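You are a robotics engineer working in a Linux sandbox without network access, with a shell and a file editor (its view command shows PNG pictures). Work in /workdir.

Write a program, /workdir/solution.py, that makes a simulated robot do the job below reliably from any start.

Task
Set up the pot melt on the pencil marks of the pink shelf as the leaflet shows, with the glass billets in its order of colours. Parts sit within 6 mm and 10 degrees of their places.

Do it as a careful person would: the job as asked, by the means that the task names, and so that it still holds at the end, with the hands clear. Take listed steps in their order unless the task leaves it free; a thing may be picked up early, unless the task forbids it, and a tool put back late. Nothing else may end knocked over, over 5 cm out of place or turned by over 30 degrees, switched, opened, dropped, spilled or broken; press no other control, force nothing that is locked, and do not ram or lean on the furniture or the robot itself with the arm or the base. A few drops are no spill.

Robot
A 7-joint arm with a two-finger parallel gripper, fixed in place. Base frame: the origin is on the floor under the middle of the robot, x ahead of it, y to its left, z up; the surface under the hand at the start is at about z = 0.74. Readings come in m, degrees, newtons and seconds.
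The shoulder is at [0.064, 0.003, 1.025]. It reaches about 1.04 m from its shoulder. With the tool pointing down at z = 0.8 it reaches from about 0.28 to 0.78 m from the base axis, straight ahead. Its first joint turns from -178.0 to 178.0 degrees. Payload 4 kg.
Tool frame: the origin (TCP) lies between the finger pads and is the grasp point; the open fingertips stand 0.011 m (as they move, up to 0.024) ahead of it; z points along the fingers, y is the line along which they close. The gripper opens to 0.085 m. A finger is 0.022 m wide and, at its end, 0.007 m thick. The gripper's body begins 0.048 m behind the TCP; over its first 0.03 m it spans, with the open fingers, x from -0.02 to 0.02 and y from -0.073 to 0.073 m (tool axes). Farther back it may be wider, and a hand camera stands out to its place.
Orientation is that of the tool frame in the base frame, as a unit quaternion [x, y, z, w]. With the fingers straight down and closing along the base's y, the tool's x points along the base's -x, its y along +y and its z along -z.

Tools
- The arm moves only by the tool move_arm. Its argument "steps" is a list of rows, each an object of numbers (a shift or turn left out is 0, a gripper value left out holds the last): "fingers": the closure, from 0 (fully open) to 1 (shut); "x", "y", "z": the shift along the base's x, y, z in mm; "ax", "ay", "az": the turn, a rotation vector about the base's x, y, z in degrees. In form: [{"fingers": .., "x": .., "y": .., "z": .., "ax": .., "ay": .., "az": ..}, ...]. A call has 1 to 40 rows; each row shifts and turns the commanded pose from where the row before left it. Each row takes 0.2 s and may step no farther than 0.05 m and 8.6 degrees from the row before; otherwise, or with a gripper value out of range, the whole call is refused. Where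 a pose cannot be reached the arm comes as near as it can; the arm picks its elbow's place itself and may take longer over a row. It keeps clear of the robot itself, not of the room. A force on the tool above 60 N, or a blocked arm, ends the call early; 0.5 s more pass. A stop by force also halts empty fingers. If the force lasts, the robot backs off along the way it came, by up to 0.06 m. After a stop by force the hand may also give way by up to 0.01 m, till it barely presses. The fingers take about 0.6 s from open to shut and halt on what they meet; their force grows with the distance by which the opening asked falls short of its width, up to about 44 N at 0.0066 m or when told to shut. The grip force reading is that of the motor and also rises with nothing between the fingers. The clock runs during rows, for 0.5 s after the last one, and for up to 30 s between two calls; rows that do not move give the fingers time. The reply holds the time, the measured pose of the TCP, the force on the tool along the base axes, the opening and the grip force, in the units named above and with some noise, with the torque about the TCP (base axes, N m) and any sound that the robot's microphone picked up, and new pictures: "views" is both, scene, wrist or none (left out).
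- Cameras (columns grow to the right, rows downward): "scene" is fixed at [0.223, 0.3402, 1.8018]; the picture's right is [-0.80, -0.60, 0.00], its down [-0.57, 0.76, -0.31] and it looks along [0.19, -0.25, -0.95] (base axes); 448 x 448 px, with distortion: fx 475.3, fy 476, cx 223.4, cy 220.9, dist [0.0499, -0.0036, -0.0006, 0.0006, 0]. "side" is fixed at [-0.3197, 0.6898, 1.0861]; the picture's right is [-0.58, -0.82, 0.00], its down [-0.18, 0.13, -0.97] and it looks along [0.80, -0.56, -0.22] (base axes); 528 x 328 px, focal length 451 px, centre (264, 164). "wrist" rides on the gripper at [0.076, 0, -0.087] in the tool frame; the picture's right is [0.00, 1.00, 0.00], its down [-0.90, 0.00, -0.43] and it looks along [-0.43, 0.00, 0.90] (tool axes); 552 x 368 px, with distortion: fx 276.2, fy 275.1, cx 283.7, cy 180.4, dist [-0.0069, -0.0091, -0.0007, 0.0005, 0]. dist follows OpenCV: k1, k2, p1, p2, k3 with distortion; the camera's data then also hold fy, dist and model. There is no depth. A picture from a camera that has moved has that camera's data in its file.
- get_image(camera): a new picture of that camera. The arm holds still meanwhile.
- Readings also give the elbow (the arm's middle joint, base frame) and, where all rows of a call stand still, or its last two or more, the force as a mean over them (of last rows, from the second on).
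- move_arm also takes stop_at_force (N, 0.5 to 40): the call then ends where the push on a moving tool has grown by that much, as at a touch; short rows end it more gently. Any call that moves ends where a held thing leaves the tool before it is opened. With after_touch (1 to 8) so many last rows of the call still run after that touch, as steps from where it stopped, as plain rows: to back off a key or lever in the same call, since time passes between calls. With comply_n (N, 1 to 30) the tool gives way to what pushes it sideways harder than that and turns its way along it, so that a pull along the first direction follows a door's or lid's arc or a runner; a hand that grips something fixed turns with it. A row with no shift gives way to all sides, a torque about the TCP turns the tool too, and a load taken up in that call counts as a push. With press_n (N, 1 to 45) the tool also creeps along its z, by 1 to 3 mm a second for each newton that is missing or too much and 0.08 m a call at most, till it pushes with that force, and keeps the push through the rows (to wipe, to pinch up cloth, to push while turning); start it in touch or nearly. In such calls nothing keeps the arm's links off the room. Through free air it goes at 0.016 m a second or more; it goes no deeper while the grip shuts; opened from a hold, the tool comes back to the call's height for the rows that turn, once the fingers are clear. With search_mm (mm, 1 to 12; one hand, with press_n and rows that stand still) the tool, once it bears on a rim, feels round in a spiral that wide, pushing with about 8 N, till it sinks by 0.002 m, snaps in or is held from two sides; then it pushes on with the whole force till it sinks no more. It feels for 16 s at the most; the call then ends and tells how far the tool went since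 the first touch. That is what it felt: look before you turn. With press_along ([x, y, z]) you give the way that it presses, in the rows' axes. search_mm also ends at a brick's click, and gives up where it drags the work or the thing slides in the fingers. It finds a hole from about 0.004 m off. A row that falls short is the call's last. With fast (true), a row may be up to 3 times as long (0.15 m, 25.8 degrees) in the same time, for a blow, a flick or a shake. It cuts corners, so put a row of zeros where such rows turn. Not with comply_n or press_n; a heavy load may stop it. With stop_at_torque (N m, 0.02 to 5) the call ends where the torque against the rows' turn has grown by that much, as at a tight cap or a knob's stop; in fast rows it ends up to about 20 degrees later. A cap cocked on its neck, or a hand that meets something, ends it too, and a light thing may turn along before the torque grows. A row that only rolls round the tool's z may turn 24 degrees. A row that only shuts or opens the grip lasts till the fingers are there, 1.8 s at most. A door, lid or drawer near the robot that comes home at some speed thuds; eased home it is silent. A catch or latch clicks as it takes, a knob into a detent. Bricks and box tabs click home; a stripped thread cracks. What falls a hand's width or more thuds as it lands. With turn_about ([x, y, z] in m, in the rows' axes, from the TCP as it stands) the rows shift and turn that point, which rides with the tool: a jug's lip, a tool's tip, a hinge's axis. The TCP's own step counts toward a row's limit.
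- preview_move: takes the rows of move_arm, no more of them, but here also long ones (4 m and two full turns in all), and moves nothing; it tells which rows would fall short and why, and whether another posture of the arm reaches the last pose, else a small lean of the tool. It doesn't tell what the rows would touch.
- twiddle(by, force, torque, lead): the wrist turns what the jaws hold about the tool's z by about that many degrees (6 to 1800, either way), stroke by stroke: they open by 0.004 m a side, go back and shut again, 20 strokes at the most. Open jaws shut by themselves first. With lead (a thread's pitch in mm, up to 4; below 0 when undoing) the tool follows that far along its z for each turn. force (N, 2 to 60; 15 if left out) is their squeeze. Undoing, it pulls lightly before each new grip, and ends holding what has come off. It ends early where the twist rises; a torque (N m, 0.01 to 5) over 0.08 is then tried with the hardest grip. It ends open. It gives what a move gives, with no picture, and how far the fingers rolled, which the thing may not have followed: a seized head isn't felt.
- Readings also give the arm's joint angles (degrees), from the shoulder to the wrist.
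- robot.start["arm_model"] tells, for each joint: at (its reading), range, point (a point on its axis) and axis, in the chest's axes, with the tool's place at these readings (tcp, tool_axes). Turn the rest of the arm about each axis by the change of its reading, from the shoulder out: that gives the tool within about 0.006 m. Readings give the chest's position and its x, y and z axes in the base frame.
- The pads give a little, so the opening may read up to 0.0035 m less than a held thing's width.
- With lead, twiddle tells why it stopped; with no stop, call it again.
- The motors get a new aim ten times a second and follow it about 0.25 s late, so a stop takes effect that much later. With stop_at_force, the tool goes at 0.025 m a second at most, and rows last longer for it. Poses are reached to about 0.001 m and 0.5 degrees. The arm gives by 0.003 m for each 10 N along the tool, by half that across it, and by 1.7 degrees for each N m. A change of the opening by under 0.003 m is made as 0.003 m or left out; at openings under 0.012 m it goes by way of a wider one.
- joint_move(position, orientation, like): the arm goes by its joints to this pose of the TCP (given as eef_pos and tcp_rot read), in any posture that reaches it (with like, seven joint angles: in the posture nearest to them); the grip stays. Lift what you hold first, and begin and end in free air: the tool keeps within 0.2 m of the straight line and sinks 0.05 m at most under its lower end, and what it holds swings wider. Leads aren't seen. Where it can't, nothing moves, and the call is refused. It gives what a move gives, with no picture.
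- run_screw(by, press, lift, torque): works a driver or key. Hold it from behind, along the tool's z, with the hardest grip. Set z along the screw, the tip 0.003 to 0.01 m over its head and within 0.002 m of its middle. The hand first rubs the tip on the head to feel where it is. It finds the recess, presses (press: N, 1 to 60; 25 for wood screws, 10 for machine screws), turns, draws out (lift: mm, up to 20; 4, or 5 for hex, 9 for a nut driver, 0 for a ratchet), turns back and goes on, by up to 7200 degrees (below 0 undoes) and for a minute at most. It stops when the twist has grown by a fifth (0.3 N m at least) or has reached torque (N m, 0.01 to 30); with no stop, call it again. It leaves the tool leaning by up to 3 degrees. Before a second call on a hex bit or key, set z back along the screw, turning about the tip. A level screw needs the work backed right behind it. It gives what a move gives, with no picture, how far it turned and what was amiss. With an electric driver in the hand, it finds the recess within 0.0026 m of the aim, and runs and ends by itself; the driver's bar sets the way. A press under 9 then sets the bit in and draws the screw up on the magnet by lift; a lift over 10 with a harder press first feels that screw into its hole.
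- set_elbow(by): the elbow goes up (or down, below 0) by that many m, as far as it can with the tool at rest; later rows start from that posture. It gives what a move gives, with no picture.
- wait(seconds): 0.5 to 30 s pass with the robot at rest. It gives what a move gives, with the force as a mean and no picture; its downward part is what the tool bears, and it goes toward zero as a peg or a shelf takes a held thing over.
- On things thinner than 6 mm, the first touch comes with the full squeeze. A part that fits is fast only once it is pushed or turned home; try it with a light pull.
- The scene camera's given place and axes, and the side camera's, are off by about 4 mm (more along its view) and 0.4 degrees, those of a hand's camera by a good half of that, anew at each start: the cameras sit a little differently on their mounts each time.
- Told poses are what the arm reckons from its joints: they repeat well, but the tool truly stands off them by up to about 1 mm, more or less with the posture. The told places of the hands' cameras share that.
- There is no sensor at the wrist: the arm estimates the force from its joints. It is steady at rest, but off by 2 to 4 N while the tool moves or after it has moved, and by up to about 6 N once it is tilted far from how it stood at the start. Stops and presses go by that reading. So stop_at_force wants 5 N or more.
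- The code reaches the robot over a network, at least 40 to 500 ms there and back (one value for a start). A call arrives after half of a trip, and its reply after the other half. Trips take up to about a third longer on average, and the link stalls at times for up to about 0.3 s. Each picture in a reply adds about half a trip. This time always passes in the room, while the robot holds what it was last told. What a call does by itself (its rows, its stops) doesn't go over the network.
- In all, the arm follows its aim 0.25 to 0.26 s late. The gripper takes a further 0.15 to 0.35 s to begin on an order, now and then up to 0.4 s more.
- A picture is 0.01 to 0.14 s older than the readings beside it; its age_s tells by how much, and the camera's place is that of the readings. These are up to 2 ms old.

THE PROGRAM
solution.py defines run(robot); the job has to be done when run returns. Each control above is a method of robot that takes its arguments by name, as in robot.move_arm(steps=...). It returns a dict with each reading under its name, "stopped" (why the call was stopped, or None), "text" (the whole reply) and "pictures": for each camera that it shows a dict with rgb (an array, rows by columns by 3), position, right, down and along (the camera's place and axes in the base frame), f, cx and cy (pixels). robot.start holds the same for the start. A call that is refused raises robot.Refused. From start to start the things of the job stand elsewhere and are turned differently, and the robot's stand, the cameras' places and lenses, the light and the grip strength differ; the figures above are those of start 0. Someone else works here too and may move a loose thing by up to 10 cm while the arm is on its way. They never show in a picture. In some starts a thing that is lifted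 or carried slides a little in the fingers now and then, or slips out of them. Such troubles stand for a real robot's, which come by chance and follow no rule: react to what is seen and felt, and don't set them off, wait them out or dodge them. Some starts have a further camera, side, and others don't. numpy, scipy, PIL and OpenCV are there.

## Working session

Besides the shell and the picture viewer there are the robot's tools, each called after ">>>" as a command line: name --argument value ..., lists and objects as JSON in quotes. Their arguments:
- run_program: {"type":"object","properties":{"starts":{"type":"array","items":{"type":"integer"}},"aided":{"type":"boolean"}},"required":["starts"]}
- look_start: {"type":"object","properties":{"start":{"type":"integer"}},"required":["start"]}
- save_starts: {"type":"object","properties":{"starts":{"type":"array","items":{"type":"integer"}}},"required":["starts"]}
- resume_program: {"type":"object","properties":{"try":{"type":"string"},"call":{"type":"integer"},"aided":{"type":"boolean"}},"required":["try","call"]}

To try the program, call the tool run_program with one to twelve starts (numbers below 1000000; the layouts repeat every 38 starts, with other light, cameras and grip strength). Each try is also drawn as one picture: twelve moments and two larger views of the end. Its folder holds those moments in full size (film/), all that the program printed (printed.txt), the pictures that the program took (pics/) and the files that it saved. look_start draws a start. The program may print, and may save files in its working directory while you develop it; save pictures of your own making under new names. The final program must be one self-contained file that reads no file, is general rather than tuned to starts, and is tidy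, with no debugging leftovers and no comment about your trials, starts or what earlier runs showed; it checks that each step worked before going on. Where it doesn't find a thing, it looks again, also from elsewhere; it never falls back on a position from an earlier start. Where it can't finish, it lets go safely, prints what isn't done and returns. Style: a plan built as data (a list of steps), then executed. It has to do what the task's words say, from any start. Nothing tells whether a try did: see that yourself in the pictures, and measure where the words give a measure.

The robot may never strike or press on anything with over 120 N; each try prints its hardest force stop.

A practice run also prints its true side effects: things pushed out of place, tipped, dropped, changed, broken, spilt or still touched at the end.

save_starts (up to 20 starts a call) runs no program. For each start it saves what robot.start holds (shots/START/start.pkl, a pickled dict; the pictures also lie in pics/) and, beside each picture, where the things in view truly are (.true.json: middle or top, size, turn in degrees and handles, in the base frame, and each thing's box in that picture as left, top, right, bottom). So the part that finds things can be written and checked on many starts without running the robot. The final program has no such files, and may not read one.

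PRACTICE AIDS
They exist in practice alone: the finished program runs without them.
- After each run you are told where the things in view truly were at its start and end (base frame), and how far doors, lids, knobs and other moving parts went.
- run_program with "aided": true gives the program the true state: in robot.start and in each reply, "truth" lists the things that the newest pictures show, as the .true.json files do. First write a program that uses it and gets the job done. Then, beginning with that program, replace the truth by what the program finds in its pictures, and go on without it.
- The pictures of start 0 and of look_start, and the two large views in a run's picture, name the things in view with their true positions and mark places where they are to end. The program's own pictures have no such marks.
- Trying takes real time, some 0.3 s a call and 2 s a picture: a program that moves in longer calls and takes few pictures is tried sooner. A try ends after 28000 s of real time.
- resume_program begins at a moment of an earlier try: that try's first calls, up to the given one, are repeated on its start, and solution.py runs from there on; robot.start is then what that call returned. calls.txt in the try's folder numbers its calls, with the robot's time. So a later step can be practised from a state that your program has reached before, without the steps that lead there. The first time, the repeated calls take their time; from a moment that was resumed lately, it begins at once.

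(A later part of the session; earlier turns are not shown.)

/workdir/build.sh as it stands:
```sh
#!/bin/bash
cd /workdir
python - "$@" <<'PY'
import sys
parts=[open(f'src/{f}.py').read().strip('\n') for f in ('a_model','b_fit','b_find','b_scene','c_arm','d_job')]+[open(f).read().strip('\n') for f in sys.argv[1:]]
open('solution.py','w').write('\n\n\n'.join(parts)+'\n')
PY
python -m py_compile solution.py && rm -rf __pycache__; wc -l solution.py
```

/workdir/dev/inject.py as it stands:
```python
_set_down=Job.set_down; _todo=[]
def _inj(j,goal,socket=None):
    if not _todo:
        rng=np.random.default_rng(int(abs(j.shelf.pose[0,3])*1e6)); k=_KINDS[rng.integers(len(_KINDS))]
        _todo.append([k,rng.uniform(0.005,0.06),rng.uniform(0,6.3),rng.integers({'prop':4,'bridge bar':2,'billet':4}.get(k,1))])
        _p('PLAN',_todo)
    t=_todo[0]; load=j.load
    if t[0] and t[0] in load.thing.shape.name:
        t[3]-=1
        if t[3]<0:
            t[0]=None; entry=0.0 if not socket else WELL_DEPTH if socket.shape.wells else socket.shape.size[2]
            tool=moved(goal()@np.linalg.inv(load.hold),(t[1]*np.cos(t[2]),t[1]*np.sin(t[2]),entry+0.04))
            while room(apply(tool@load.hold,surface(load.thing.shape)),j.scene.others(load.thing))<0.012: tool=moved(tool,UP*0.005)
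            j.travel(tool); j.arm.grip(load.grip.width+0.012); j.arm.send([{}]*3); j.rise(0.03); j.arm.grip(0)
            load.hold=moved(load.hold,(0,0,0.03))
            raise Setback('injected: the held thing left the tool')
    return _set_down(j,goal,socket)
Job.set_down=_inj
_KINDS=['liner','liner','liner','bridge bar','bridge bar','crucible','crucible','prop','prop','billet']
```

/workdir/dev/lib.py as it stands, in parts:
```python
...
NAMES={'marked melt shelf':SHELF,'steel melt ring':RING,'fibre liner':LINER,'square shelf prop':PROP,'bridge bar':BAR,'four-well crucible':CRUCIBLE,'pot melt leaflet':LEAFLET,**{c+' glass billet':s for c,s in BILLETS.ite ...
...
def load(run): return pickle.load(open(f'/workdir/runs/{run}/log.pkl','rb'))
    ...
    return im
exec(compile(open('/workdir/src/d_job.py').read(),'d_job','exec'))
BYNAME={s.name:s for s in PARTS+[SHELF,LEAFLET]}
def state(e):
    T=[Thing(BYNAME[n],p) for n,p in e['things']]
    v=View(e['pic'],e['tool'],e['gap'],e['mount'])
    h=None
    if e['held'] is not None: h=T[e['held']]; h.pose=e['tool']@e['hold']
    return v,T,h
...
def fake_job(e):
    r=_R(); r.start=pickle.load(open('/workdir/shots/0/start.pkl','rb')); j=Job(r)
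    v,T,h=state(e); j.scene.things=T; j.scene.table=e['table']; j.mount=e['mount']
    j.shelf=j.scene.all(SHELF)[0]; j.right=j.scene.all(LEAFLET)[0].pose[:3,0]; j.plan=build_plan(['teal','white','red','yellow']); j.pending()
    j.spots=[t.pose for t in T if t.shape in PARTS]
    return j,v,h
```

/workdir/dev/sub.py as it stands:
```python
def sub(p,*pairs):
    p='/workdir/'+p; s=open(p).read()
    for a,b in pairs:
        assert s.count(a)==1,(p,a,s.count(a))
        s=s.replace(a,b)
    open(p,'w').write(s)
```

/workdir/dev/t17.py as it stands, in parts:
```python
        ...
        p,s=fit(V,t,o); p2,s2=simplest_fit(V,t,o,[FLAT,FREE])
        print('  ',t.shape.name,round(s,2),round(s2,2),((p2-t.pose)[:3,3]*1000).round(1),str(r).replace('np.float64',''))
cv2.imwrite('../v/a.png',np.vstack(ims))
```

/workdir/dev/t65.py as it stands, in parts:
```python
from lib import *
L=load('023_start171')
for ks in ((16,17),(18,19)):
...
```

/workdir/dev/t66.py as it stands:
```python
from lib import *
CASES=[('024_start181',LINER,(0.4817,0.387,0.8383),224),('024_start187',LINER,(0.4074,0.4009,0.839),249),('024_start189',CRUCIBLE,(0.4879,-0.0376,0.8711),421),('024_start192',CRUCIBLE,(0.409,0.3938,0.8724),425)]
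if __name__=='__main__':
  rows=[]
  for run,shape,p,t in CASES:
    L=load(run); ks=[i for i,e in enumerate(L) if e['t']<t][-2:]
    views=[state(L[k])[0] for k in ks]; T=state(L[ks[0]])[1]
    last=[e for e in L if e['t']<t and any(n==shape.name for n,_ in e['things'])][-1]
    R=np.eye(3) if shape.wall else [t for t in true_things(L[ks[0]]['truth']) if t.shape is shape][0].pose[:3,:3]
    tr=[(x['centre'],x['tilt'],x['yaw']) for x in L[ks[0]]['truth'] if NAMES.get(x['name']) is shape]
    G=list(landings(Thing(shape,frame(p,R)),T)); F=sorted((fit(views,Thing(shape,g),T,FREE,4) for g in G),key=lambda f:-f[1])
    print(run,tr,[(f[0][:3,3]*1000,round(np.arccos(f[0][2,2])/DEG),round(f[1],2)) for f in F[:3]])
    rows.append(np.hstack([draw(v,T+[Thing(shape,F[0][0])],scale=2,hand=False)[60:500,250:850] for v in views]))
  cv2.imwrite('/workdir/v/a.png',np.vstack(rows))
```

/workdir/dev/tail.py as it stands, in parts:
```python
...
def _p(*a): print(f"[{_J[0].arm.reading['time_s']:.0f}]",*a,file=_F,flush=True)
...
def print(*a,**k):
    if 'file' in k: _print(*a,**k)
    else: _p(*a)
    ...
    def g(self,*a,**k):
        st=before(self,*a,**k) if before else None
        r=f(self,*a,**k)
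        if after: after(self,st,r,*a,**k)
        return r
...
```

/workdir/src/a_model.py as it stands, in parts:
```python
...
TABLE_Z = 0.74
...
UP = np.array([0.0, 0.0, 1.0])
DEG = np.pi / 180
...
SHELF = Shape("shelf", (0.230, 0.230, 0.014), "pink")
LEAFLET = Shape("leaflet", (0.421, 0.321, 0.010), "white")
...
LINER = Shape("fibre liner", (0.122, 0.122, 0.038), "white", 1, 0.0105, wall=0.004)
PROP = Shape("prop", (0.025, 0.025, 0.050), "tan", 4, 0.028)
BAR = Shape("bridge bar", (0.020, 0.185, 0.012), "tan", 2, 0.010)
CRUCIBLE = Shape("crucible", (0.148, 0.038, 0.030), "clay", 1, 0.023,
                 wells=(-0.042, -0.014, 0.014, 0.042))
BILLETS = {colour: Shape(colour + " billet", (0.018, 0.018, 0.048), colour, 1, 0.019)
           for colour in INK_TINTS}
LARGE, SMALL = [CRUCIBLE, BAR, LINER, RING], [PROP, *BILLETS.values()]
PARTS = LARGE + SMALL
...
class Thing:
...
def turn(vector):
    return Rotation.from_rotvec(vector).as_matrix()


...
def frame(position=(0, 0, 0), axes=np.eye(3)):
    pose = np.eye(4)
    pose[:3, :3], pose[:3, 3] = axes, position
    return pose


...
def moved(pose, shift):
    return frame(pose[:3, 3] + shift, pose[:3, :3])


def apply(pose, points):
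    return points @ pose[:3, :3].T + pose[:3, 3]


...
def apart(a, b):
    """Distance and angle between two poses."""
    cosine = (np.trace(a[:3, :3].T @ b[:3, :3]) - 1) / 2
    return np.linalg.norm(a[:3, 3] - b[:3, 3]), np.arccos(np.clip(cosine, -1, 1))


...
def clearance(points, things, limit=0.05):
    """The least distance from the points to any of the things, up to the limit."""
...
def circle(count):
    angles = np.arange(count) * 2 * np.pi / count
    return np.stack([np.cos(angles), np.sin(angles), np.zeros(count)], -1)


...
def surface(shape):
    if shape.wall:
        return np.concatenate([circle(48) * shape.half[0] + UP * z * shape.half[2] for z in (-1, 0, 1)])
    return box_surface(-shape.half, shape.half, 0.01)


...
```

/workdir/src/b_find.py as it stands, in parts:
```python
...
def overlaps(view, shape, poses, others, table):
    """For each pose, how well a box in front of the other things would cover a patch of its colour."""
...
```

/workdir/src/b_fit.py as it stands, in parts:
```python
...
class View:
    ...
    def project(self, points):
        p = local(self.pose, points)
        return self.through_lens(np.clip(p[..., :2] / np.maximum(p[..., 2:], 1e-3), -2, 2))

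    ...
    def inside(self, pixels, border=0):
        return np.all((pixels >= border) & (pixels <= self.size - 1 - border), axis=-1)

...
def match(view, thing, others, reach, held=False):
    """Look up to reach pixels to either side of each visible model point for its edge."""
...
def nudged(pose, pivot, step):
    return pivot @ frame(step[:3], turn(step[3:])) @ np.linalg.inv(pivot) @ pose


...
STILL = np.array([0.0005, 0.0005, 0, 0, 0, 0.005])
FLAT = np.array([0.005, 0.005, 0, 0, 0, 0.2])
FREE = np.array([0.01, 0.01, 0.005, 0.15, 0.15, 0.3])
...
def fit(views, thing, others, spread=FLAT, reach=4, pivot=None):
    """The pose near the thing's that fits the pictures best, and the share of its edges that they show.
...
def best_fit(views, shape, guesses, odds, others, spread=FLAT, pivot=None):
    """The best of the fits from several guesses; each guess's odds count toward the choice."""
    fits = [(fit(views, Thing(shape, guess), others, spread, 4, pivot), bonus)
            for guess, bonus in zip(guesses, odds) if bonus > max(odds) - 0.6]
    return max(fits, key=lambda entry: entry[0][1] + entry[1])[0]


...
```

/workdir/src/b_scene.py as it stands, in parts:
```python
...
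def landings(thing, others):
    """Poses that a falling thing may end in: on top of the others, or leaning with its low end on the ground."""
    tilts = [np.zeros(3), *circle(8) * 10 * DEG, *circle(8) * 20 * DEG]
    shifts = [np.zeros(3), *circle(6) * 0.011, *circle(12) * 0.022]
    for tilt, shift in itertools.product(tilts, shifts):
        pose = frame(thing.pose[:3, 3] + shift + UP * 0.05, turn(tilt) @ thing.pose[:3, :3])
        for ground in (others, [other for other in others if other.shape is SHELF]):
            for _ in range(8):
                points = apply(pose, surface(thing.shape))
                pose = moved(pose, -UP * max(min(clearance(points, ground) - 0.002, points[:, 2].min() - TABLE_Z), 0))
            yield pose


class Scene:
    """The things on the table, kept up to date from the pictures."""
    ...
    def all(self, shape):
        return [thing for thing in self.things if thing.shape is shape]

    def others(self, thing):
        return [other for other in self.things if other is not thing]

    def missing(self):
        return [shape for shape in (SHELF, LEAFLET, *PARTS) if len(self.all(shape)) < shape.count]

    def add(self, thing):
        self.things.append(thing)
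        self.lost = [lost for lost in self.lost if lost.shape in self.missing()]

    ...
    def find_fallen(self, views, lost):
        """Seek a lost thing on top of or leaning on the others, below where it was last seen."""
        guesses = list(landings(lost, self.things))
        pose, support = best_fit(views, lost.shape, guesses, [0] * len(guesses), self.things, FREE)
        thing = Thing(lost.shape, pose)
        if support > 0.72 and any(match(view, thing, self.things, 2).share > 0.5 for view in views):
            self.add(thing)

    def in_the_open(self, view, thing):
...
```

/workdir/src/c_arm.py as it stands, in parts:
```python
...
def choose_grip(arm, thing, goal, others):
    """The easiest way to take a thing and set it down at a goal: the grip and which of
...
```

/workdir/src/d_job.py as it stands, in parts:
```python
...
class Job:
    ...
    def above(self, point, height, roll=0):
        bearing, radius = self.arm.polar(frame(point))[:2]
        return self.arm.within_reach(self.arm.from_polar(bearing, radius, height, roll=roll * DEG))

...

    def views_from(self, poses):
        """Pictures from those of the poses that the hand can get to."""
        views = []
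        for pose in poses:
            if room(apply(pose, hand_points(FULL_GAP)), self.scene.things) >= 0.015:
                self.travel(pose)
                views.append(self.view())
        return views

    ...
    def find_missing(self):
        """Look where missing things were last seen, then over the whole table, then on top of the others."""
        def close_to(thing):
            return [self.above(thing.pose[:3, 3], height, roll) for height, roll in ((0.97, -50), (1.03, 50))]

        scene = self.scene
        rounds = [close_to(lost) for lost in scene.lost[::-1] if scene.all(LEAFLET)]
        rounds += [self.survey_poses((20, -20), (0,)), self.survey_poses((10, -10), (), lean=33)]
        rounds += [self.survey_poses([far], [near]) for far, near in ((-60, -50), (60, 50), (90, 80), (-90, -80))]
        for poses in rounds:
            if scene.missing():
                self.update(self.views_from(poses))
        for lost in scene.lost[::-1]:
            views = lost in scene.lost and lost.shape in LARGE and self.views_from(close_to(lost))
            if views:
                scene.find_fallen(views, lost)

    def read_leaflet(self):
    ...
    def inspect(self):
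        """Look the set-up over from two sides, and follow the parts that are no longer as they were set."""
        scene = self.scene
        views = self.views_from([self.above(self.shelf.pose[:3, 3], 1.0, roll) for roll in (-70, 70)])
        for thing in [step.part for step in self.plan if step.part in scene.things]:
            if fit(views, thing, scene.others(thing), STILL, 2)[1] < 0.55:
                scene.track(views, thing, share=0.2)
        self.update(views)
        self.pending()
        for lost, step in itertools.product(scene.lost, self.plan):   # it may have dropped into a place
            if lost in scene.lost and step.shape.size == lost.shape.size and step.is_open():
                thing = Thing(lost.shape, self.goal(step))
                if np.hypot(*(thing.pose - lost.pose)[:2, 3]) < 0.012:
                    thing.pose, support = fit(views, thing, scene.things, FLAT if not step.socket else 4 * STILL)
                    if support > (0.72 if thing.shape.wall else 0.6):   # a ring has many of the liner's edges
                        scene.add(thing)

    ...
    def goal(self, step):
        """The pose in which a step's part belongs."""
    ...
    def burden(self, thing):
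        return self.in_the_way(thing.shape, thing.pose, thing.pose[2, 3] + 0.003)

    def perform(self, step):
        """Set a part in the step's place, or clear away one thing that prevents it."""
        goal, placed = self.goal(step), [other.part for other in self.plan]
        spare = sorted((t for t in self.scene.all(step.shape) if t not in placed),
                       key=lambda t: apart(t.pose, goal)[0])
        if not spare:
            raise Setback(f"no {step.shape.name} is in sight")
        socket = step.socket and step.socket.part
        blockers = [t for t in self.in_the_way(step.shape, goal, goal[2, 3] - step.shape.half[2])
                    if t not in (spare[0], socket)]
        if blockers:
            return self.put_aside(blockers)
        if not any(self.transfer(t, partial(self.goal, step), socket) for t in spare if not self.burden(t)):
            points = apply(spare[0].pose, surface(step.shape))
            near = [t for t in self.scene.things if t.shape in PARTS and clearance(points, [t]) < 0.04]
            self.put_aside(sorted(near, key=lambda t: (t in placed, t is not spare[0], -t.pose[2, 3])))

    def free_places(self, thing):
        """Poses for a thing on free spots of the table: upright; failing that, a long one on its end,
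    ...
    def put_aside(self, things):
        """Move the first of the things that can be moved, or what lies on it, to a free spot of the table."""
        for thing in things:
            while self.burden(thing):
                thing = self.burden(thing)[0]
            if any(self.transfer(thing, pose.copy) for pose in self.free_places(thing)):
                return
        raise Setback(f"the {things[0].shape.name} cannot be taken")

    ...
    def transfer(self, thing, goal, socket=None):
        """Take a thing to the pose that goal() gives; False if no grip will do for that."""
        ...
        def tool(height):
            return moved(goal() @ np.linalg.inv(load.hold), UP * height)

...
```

View /workdir/v/a.png

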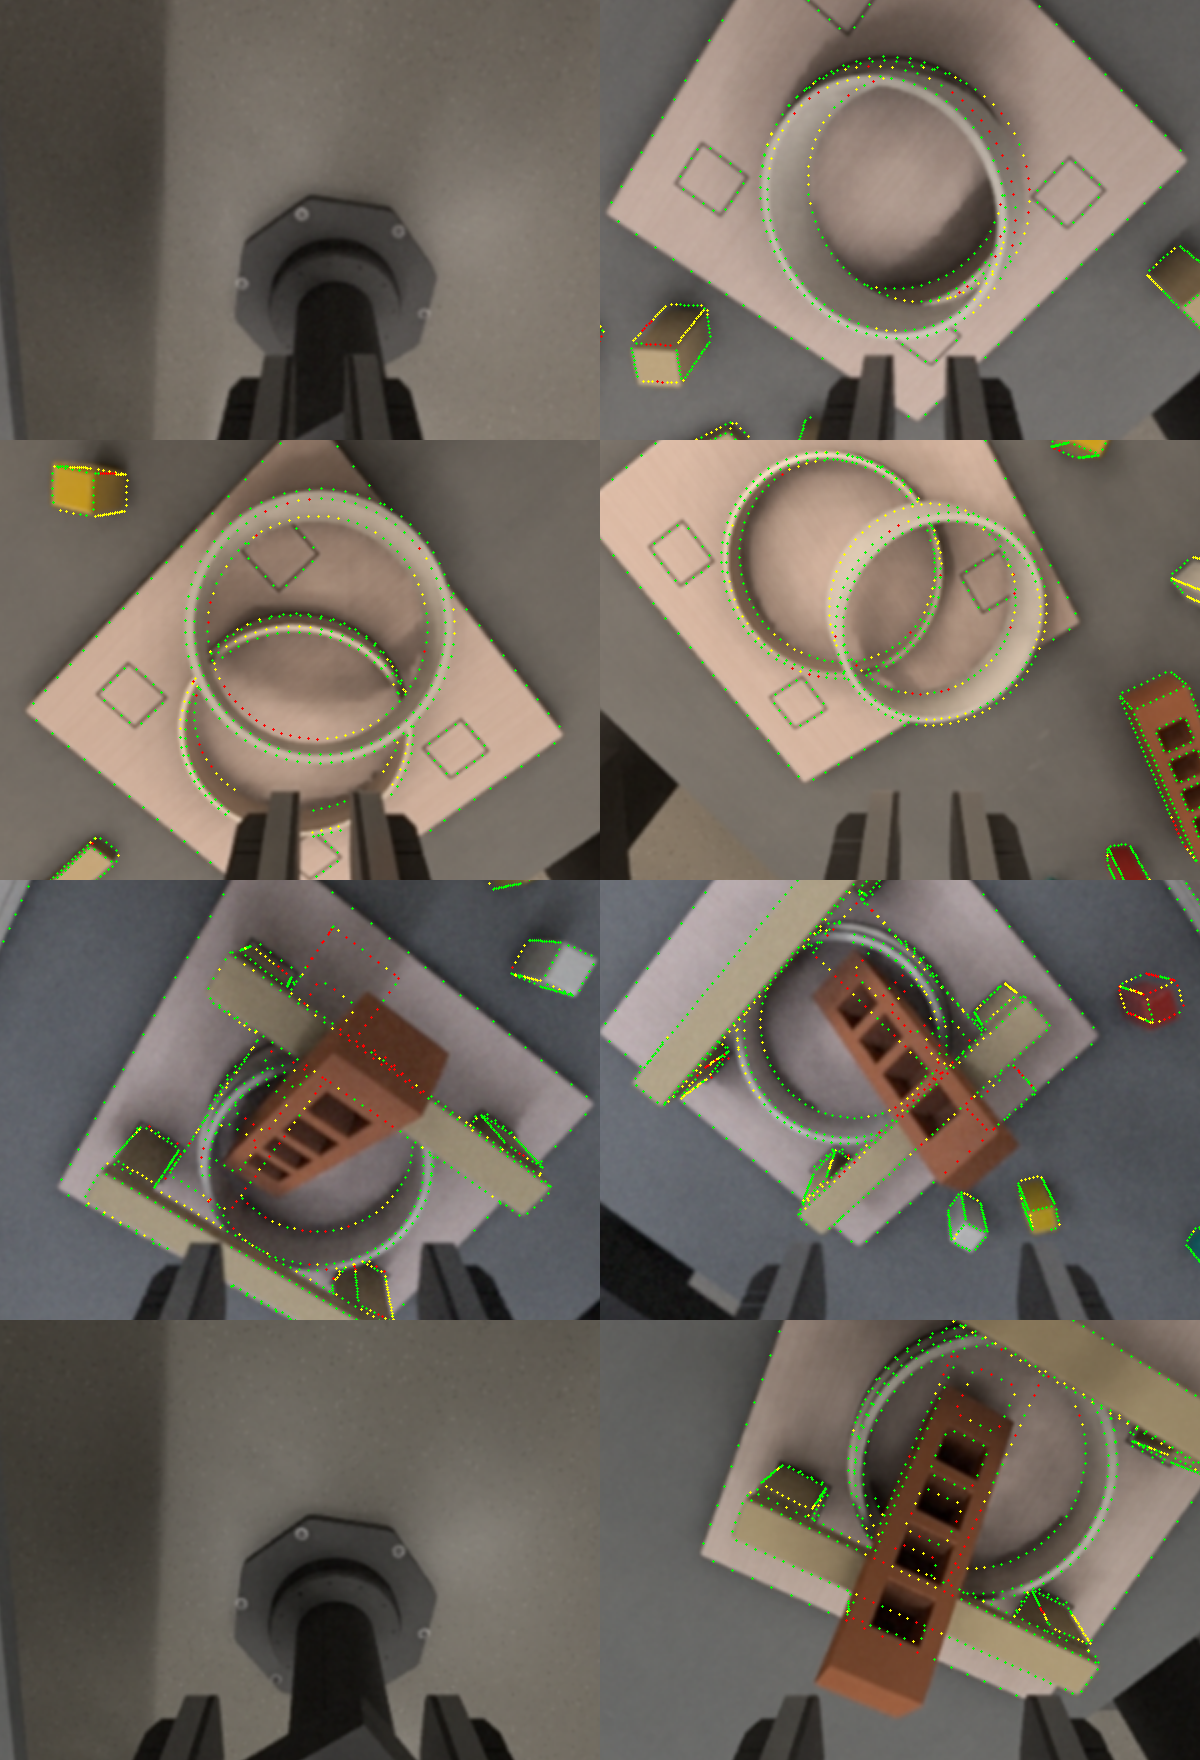

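```bash
cd /workdir/dev; cat > t67.py <<'EOF'
from lib import *
from t66 import CASES
CASES=CASES+[('024_start190',BILLETS['red'],(0.4654,0.0767,0.9101),492),('023_start171',LINER,(0.3772,0.4008,0.8332),140),('024_start184',LINER,(0.3355,0.4454,0.8385),200),('024_start186',LINER,(0.4633,-0.1183,0.8371),165),('024_start183',CRUCIBLE,(0.3983,0.2725,0.8712),445),('024_start188',BAR,(0.4079,0.4713,0.851),320),('024_start191',BAR,(0.2809,0.385,0.8505),335),('024_start185',BAR,(0.4972,0.0928,0.8501),380)]
def landings(thing, others):
    leans = (90,) if thing.shape in SMALL else (10, 20) if thing.shape.wall else (10, 20, 32, 45)
    tilts = [np.zeros(3)] + [axis * lean * DEG for lean in leans for axis in circle(8) @ thing.pose[:3,:3].T]
    shifts = [np.zeros(3), *circle(6) * 0.011, *circle(12) * 0.022]
    for tilt, shift in itertools.product(tilts, shifts):
        pose = frame(thing.pose[:3, 3] + shift + UP * 0.05, turn(tilt) @ thing.pose[:3, :3])
        for ground in (others, [other for other in others if other.shape is SHELF]):
            for _ in range(8):
                points = apply(pose, surface(thing.shape))
                pose = moved(pose, -UP * max(min(clearance(points, ground) - 0.002, points[:, 2].min() - TABLE_Z), 0))
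            yield pose
for run,shape,p,t in CASES[int(sys.argv[1])::2]:
    L=load(run); t0=[i for i,e in enumerate(L) if e['tag']=='views_from' and e['t']>t-100 and i>12 and not any(n==shape.name and np.linalg.norm(q[:2,3]-p[:2])<0.1 for n,q in e['things'][:]) or False]
    d=open(f'/workdir/runs/{run}/dev.txt').read(); import re
    k0=int(re.findall(r'left the tool.*\n.*\n.*pic (\d+) recover',d)[-1])+1
    ks=range(k0,k0+4); views=[state(L[k])[0] for k in ks]; T=state(L[k0])[1]; table=L[k0]['table']
    views=[v for v in views if v.inside(v.project(np.array([p])))[0]]
    e=L[k0-1]; fj=fake_job(L[k0])[0]; R=fj.goal([s for s in fj.plan if s.shape is shape][0])[:3,:3]
    tr=min(((x['centre'],x['tilt'],x['yaw']) for x in L[k0]['truth'] if NAMES.get(x['name']) is shape),key=lambda x:np.linalg.norm(np.subtract(x[0],p)))
    t0=time.time(); G=list(landings(Thing(shape,frame(p,R)),T)); out=[]; rng=np.random.default_rng(0)
    for rnd in range(4):
        odds=np.zeros(len(G)) if shape.wall else 3*np.mean([overlaps(v,shape,G,T,table) for v in views],axis=0)
        pose,sup=best_fit(views,shape,G,odds,T,FREE)
        out.append(f"{np.linalg.norm(pose[:3,3]-tr[0])*1000:.0f}mm/{np.arccos(abs(pose[2,2]))/DEG:.0f}/{sup:.2f}")
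        G=[pose]+[nudged(pose,frame(pose[:3,3]),rng.normal(0,FREE/2)) for _ in range(60)]
    print(run,shape.name,len(views),'tilt',tr[1],out,round(time.time()-t0),flush=True)
EOF
export OMP_NUM_THREADS=1 OPENBLAS_NUM_THREADS=1; (timeout 560 python t67.py 0 > /tmp/o0 2>&1 &  timeout 560 python t67.py 1 > /tmp/o1 2>&1; wait); cat /tmp/o0 /tmp/o1
```

```text
024_start181 fibre liner 4 tilt 22 ['17mm/12/0.59', '8mm/18/0.61', '2mm/22/0.92', '2mm/22/0.92'] 48
024_start189 crucible 4 tilt 45 ['8mm/46/0.72', '1mm/46/0.92', '1mm/46/0.92', '1mm/46/0.92'] 10
024_start190 red billet 2 tilt 90 ['1mm/90/0.91', '3mm/84/0.94', '1mm/90/0.91', '1mm/90/0.91'] 2
024_start184 fibre liner 4 tilt 0 ['1mm/1/0.94', '1mm/1/0.94', '1mm/1/0.94', '1mm/1/0.94'] 49
024_start183 crucible 4 tilt 0 ['1mm/0/0.94', '1mm/0/0.94', '1mm/0/0.94', '1mm/0/0.94'] 9
024_start191 bridge bar 4 tilt 0 ['0mm/3/0.91', '0mm/4/0.92', '0mm/4/0.92', '0mm/4/0.92'] 5
024_start187 fibre liner 4 tilt 17 ['2mm/18/0.87', '2mm/17/0.90', '2mm/17/0.90', '2mm/17/0.90'] 44
024_start192 crucible 4 tilt 48 ['5mm/46/0.73', '1mm/48/0.96', '1mm/48/0.96', '1mm/48/0.96'] 8
023_start171 fibre liner 4 tilt 14 ['1mm/14/0.92', '1mm/14/0.92', '1mm/14/0.92', '1mm/14/0.92'] 44
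024_start186 fibre liner 4 tilt 21 ['1mm/21/0.96', '1mm/21/0.96', '1mm/21/0.96', '1mm/21/0.96'] 45
024_start188 bridge bar 4 tilt 0 ['1mm/2/0.92', '1mm/2/0.92', '1mm/2/0.92', '1mm/3/0.92'] 5
024_start185 bridge bar 4 tilt 0 ['0mm/5/0.91', '0mm/5/0.91', '0mm/5/0.91', '0mm/5/0.91'] 8
```

```bash
cd /workdir/dev; cat > t68.py <<'EOF'
from lib import *
import collections
L=load('024_start190'); ks=(52,53); views=[state(L[k])[0] for k in ks]; j=fake_job(L[52])[0]
st=[s for s in j.plan if s.shape is BILLETS['red']][0]
print('false',fit(views,Thing(st.shape,j.goal(st)),j.scene.things,4*STILL)[1])
S=collections.defaultdict(list)
for run in sorted(glob.glob('/workdir/runs/02[3]*')+glob.glob('/workdir/runs/01[56]*')):
    if 'undone []' not in open(run+'/dev.txt').read(): continue
    L=load(os.path.basename(run)); views=[state(e)[0] for e in L[-2:] if e['tag']=='views_from']; j=fake_job(L[-1])[0]
    for st in j.plan:
        if st.part: S[st.shape.name].append(fit(views,Thing(st.shape,j.goal(st)),j.scene.others(st.part),FLAT if not st.socket else 4*STILL)[1])
for k,v in S.items(): print(k,len(v),np.percentile(v,[0,5,25,50]))
EOF
python t68.py
```

```text
false 0.6639831666854761
steel ring 33 [0.64 0.69 0.83 0.87]
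fibre liner 33 [0.84 0.84 0.87 0.89]
prop 132 [0.7  0.74 0.81 0.85]
bridge bar 66 [0.81 0.84 0.89 0.92]
crucible 33 [0.79 0.82 0.88 0.91]
yellow billet 33 [0.74 0.78 0.81 0.88]
red billet 33 [0.66 0.7  0.75 0.8 ]
white billet 33 [0.8  0.81 0.86 0.9 ]
teal billet 33 [0.69 0.77 0.8  0.82]
```

```bash
cd /workdir; cat > /tmp/ed.py <<'EOF'
import sys; sys.path.insert(0,'dev')
from sub import sub
sub('src/b_scene.py',('''    tilts = [np.zeros(3), *circle(8) * 10 * DEG, *circle(8) * 20 * DEG]
''','''    leans = (90,) if thing.shape in SMALL else (10, 20) if thing.shape.wall else (10, 20, 32, 45)
    tilts = [np.zeros(3)] + [axis * lean * DEG for lean in leans for axis in circle(8) @ thing.pose[:3, :3].T]
'''),
('''                pose = moved(pose, -UP * max(min(clearance(points, ground) - 0.002, points[:, 2].min() - TABLE_Z), 0))
''','''                gap = min(clearance(points, ground) - 0.002, points[:, 2].min() - TABLE_Z)
                pose = moved(pose, -UP * max(gap, 0))
'''),
('''        guesses = list(landings(lost, self.things))
        pose, support = best_fit(views, lost.shape, guesses, [0] * len(guesses), self.things, FREE)
        thing = Thing(lost.shape, pose)
        if support > 0.72 and any(match(view, thing, self.things, 2).share > 0.5 for view in views):
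            self.add(thing)
''','''        shape, guesses, chance = lost.shape, [lost.pose, *landings(lost, self.things)], np.random.default_rng(0)
        for _ in range(4):
            odds = np.zeros(len(guesses))
            for view in () if shape.wall else views:
                odds += 3 / len(views) * overlaps(view, shape, guesses, self.things, self.table)
            pose, support = best_fit(views, shape, guesses, odds, self.things, FREE)
            guesses = [pose] + [nudged(pose, frame(pose[:3, 3]), chance.normal(0, FREE / 2)) for _ in range(60)]
        thing = Thing(shape, pose)
        if support > 0.75 and any(match(view, thing, self.things, 2).share > 0.5 for view in views):
            self.add(thing)
'''))
sub('src/d_job.py',('''        def close_to(thing):
            return [self.above(thing.pose[:3, 3], height, roll) for height, roll in ((0.97, -50), (1.03, 50))]

        scene = self.scene
        rounds = [close_to(lost) for lost in scene.lost[::-1] if scene.all(LEAFLET)]
''','''        scene = self.scene
        rounds = [[self.above(lost.pose[:3, 3], height, roll) for height, roll in ((0.97, -50), (1.03, 50))]
                  for lost in scene.lost[::-1] if scene.all(LEAFLET)]
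'''),
('''            views = lost in scene.lost and lost.shape in LARGE and self.views_from(close_to(lost))
            if views:
                scene.find_fallen(views, lost)
''','''            if lost in scene.lost and lost.shape in PARTS and scene.all(LEAFLET):
                views = self.views_from([self.above(lost.pose[:3, 3], 1.0, roll) for roll in (-110, -40, 40, 110)])
                if views:
                    scene.find_fallen(views, lost)
'''),
('''                    if support > (0.72 if thing.shape.wall else 0.6):   # a ring has many of the liner's edges
''','''                    if support > 0.72:
'''),
('''            points = apply(spare[0].pose, surface(step.shape))
            near = [t for t in self.scene.things if t.shape in PARTS and clearance(points, [t]) < 0.04]
            self.put_aside(sorted(near, key=lambda t: (t in placed, t is not spare[0], -t.pose[2, 3])))
''','''            self.dig_out(spare[0], placed)

    def dig_out(self, thing, placed):
        """Move aside a thing that cannot be taken to its place, or a loose neighbour; placed ones only at need."""
        points = apply(thing.pose, surface(thing.shape))
        for _ in range(4):
            near = [t for t in self.scene.things if t.shape in PARTS and clearance(points, [t]) < 0.04]
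            near.sort(key=lambda t: (t in placed, t is not thing, -t.pose[2, 3]))
            if self.put_aside(near) not in placed:
                break
'''),
('''        """Move the first of the things that can be moved, or what lies on it, to a free spot of the table."""
''','''        """Move the first of the things that can be moved, or what lies on it, to a free spot; returns that."""
'''),
('''            if any(self.transfer(thing, pose.copy) for pose in self.free_places(thing)):
                return
''','''            if any(self.transfer(thing, pose.copy) for pose in self.free_places(thing)):
                return thing
'''),
('''        if blockers:
            return self.put_aside(blockers)
        if not any(''','''        if blockers:
            self.put_aside(blockers)
        elif not any('''))
EOF
python /tmp/ed.py; grep -n 'no grip\|pick' runs/024_start182/dev.txt | uniq -c -f2 | sed -n '8,24p' | cut -c1-140
cd dev; cat > t69.py <<'EOF'
from lib import *
# false positives: the part is really elsewhere
for run in ('023_start170','023_start172','023_start174','023_start175','023_start177','023_start178')[int(sys.argv[1])::2]:
    L=load(run); views=[state(e)[0] for e in L[-2:]]; out=[]
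    for shape in (PROP,BAR,BILLETS['white'],BILLETS['red'],CRUCIBLE):
        sc=Scene(); sc.things=state(L[-1])[1]; sc.table=L[-1]['table']; n=len(sc.things); rec=[]
        bf=best_fit
        def best_fit(*a): r=bf(*a); rec.append(r[1]); return r
        import lib; lib.best_fit=best_fit
        p=sc.all(SHELF)[0].pose@frame((0.02,0.03,0.15)); sc.find_fallen(views,Thing(shape,p)); lib.best_fit=best_fit=bf
        out.append((shape.name,round(rec[-1],2),len(sc.things)-n))
    print(run,out,flush=True)
EOF
export OMP_NUM_THREADS=1 OPENBLAS_NUM_THREADS=1; (timeout 560 python t69.py 0 > /tmp/o0 2>&1 &  timeout 560 python t69.py 1 > /tmp/o1 2>&1; wait); cat /tmp/o0 /tmp/o1 | sed 's/np.float64//g'
```

```text
      1 43:[289] pick bridge bar cost 0.0 gap 0.038 lean [0.0, 0.0, 33.0] pic 40
      1 48:[319] pick bridge bar cost 0.0 gap 0.038 lean [0.0, 0.0, -27.0] pic 44
      1 53:[344] pick bridge bar cost 0.0 gap 0.038 lean [-0.0, 0.0, 46.0] pic 48
      1 58:[370] pick bridge bar cost 0.0 gap 0.038 lean [-0.0, -0.0, -27.0] pic 52
      1 63:[394] pick bridge bar cost 0.0 gap 0.038 lean [0.0, -0.0, 47.0] pic 56
      1 68:[417] pick bridge bar cost 0.0 gap 0.038 lean [0.0, 0.0, -27.0] pic 60
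      1 73:[444] pick bridge bar cost 0.0 gap 0.038 lean [-0.0, 0.0, 47.0] pic 64
      1 78:[472] pick bridge bar cost 0.0 gap 0.038 lean [0.0, 0.0, -27.0] pic 68
      1 83:[492] pick bridge bar cost 0.0 gap 0.038 lean [-0.0, 0.0, 47.0] pic 72
      1 88:[515] pick bridge bar cost 0.0 gap 0.038 lean [0.0, 0.0, -26.0] pic 76
      1 93:[544] pick bridge bar cost 0.0 gap 0.038 lean [-0.0, 0.0, 47.0] pic 80
      1 98:[572] pick bridge bar cost 0.0 gap 0.038 lean [0.0, 0.0, -27.0] pic 84
      1 103:[601] pick bridge bar cost 0.0 gap 0.038 lean [-0.0, 0.0, 46.0] pic 88
      1 108:[630] pick bridge bar cost 0.0 gap 0.038 lean [0.0, 0.0, -27.0] pic 92
      1 113:[656] pick bridge bar cost 0.0 gap 0.038 lean [0.0, -0.0, 47.0] pic 96
      1 118:[683] pick bridge bar cost 0.0 gap 0.038 lean [0.0, 0.0, -27.0] pic 100
      1 123:[711] pick bridge bar cost 0.0 gap 0.038 lean [-0.0, 0.0, 47.0] pic 104
023_start170 [('prop', (0.77), 0), ('bridge bar', (0.53), 0), ('white billet', (1.0), 0), ('red billet', (1.0), 0), ('crucible', (1.0), 0)]
023_start174 [('prop', (1.0), 0), ('bridge bar', (0.36), 0), ('white billet', (1.0), 0), ('red billet', (1.0), 0), ('crucible', (0.99), 0)]
023_start177 [('prop', (1.0), 0), ('bridge bar', (0.28), 0), ('white billet', (1.0), 0), ('red billet', (1.0), 0), ('crucible', (0.95), 0)]
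023_start172 [('prop', (1.0), 0), ('bridge bar', (0.85), 0), ('white billet', (1.0), 0), ('red billet', (1.0), 0), ('crucible', (1.0), 0)]
023_start175 [('prop', (0.82), 1), ('bridge bar', (0.58), 0), ('white billet', (1.0), 0), ('red billet', (1.0), 1), ('crucible', (0.97), 0)]
023_start178 [('prop', (0.6), 0), ('bridge bar', (0.36), 0), ('white billet', (1.0), 1), ('red billet', (1.0), 0), ('crucible', (1.0), 0)]
```

```bash
cd /workdir; cat > /tmp/ed.py <<'EOF'
import sys; sys.path.insert(0,'dev')
from sub import sub
sub('src/b_scene.py',('''        shape, guesses, chance = lost.shape, [lost.pose, *landings(lost, self.things)], np.random.default_rng(0)
''','''        shape, chance = lost.shape, np.random.default_rng(0)
        guesses = [lost.pose] + [pose for pose in landings(lost, self.things) if self.has_room(Thing(shape, pose))]
'''),
('''        if support > 0.75 and any(match(view, thing, self.things, 2).share > 0.5 for view in views):
            self.add(thing)
''','''        if support > 0.75 and self.has_room(thing) \\
                and any(match(view, thing, self.things, 2).share > 0.5 for view in views):
            self.add(thing)

    def has_room(self, thing):
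        """Whether a thing could be where it seems to be, with the known things about."""
        return clearance(apply(thing.pose, surface(thing.shape)), self.things) > -0.005 \\
            and all(apart(thing.pose, t.pose)[0] > 0.012 for t in self.things if t.shape is not SHELF)
'''),
('''                points = apply(thing.pose, surface(thing.shape))
                if value > 0.15 and thing.shape in self.missing() and clearance(points, self.things) > -0.005 \\
                        and all(apart(thing.pose, t.pose)[0] > 0.012 for t in self.things if t.shape is not SHELF) \\
''','''                if value > 0.15 and thing.shape in self.missing() and self.has_room(thing) \\
'''))
sub('src/d_job.py',("        for _ in range(4):\n            near","        for _ in range(6):\n            near"))
EOF
python /tmp/ed.py; cd dev; cat > t70.py <<'EOF'
from lib import *
import re
from t66 import CASES
CASES=CASES+[('024_start190',BILLETS['red'],(0.4654,0.0767,0.9101),492),('023_start171',LINER,(0.3772,0.4008,0.8332),140),('024_start184',LINER,(0.3355,0.4454,0.8385),200),('024_start186',LINER,(0.4633,-0.1183,0.8371),165),('024_start183',CRUCIBLE,(0.3983,0.2725,0.8712),445),('024_start188',BAR,(0.4079,0.4713,0.851),320),('024_start191',BAR,(0.2809,0.385,0.8505),335),('024_start185',BAR,(0.4972,0.0928,0.8501),380)]
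for run,shape,p,t in CASES[int(sys.argv[1])::2]:
    L=load(run); d=open(f'/workdir/runs/{run}/dev.txt').read()
    k0=int(re.findall(r'left the tool.*\n.*\n.*pic (\d+) recover',d)[-1])+1
    views=[state(L[k])[0] for k in range(k0,k0+4)]
    views=[v for v in views if v.inside(v.project(np.array([p])))[0]]
    j=fake_job(L[k0])[0]; st=[s for s in j.plan if s.shape is shape and not s.part][0]; R=j.goal(st)[:3,:3]
    tr=min(((x['centre'],x['tilt'],x['yaw']) for x in L[k0]['truth'] if NAMES.get(x['name']) is shape),key=lambda x:np.linalg.norm(np.subtract(x[0],p)))
    t0=time.time(); n=len(j.scene.things); j.scene.find_fallen(views,Thing(shape,frame(p,R))); t1=time.time()-t0
    if len(j.scene.things)>n:
        t=j.scene.things[-1]; g=choose_grip(j.arm,t,j.goal(st),j.scene.others(t))
        print(run,shape.name,f"{np.linalg.norm(t.pose[:3,3]-tr[0])*1000:.0f}mm tilt {np.arccos(abs(t.pose[2,2]))/DEG:.0f}/{tr[1]}",'burden',[b.shape.name for b in j.burden(t)],'grip',g and round(g[0].cost,1),round(t1),flush=True)
    else: print(run,shape.name,'NOT FOUND')
EOF
export OMP_NUM_THREADS=1 OPENBLAS_NUM_THREADS=1; (timeout 280 python t70.py 0 > /tmp/o0 2>&1 &  timeout 280 python t70.py 1 > /tmp/o1 2>&1; wait); cat /tmp/o0 /tmp/o1;  (timeout 280 python t69.py 0 > /tmp/o0 2>&1 &  timeout 280 python t69.py 1 > /tmp/o1 2>&1; wait); cat /tmp/o0 /tmp/o1 | sed 's/np.float64//g'
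```

```text
024_start181 fibre liner 2mm tilt 22/22 burden [] grip 0.0 45
024_start189 crucible 1mm tilt 46/45 burden [] grip 0.0 17
024_start190 red billet 1mm tilt 90/90 burden [] grip None 2
024_start184 fibre liner 1mm tilt 1/0 burden [] grip 0.0 45
024_start183 crucible 1mm tilt 0/0 burden [] grip 0.0 13
024_start191 bridge bar 0mm tilt 4/0 burden [] grip 0.8 7
024_start187 fibre liner 2mm tilt 17/17 burden [] grip 0.0 44
024_start192 crucible 1mm tilt 48/48 burden [] grip 0.0 10
023_start171 fibre liner 1mm tilt 14/14 burden [] grip 0.0 45
024_start186 fibre liner 1mm tilt 21/21 burden [] grip 0.0 44
024_start188 bridge bar 1mm tilt 3/0 burden [] grip 1.2 7
024_start185 bridge bar 0mm tilt 5/0 burden [] grip 0.0 10
023_start170 [('prop', (0.77), 0), ('bridge bar', (0.53), 0), ('white billet', (1.0), 0), ('red billet', (1.0), 0), ('crucible', (1.0), 0)]
023_start174 [('prop', (1.0), 0), ('bridge bar', (0.36), 0), ('white billet', (1.0), 0), ('red billet', (1.0), 0), ('crucible', (0.99), 0)]
023_start177 [('prop', (1.0), 0), ('bridge bar', (0.28), 0), ('white billet', (1.0), 0), ('red billet', (1.0), 0), ('crucible', (0.95), 0)]
023_start172 [('prop', (1.0), 0), ('bridge bar', (0.85), 0), ('white billet', (1.0), 0), ('red billet', (1.0), 0), ('crucible', (1.0), 0)]
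023_start175 [('prop', (0.82), 1), ('bridge bar', (0.58), 0), ('white billet', (1.0), 0), ('red billet', (1.0), 1), ('crucible', (0.97), 0)]
023_start178 [('prop', (0.6), 0), ('bridge bar', (0.36), 0), ('white billet', (1.0), 1), ('red billet', (1.0), 0), ('crucible', (1.0), 0)]
```

```bash
cd /workdir; python - <<'EOF'
import sys; sys.path.insert(0,'dev')
from sub import sub
sub('dev/inject.py',("        _p('PLAN',_todo)","""        for xy,plan in _FIX:
            if np.hypot(*(j.shelf.pose[:2,3]-xy))<0.004: _todo[0]=list(plan)
        _p('PLAN',_todo)"""),("_KINDS=['liner','liner','liner','bridge bar','bridge bar','crucible','crucible','prop','prop','billet']","""_KINDS=['prop','prop','billet']
_FIX=[((0.484,0.401),('liner',0.0148,4.548,0)),((0.454,0.105),('bridge bar',0.0288,2.168,0)),((0.465,0.0),('crucible',0.046,5.24,0)),((0.465,0.1),('billet',0.0072,4.70,1)),((0.434,0.362),('crucible',0.0476,2.319,0))]"""))
EOF
./build.sh dev/tail.py dev/inject.py
```

```text
1656 solution.py
```

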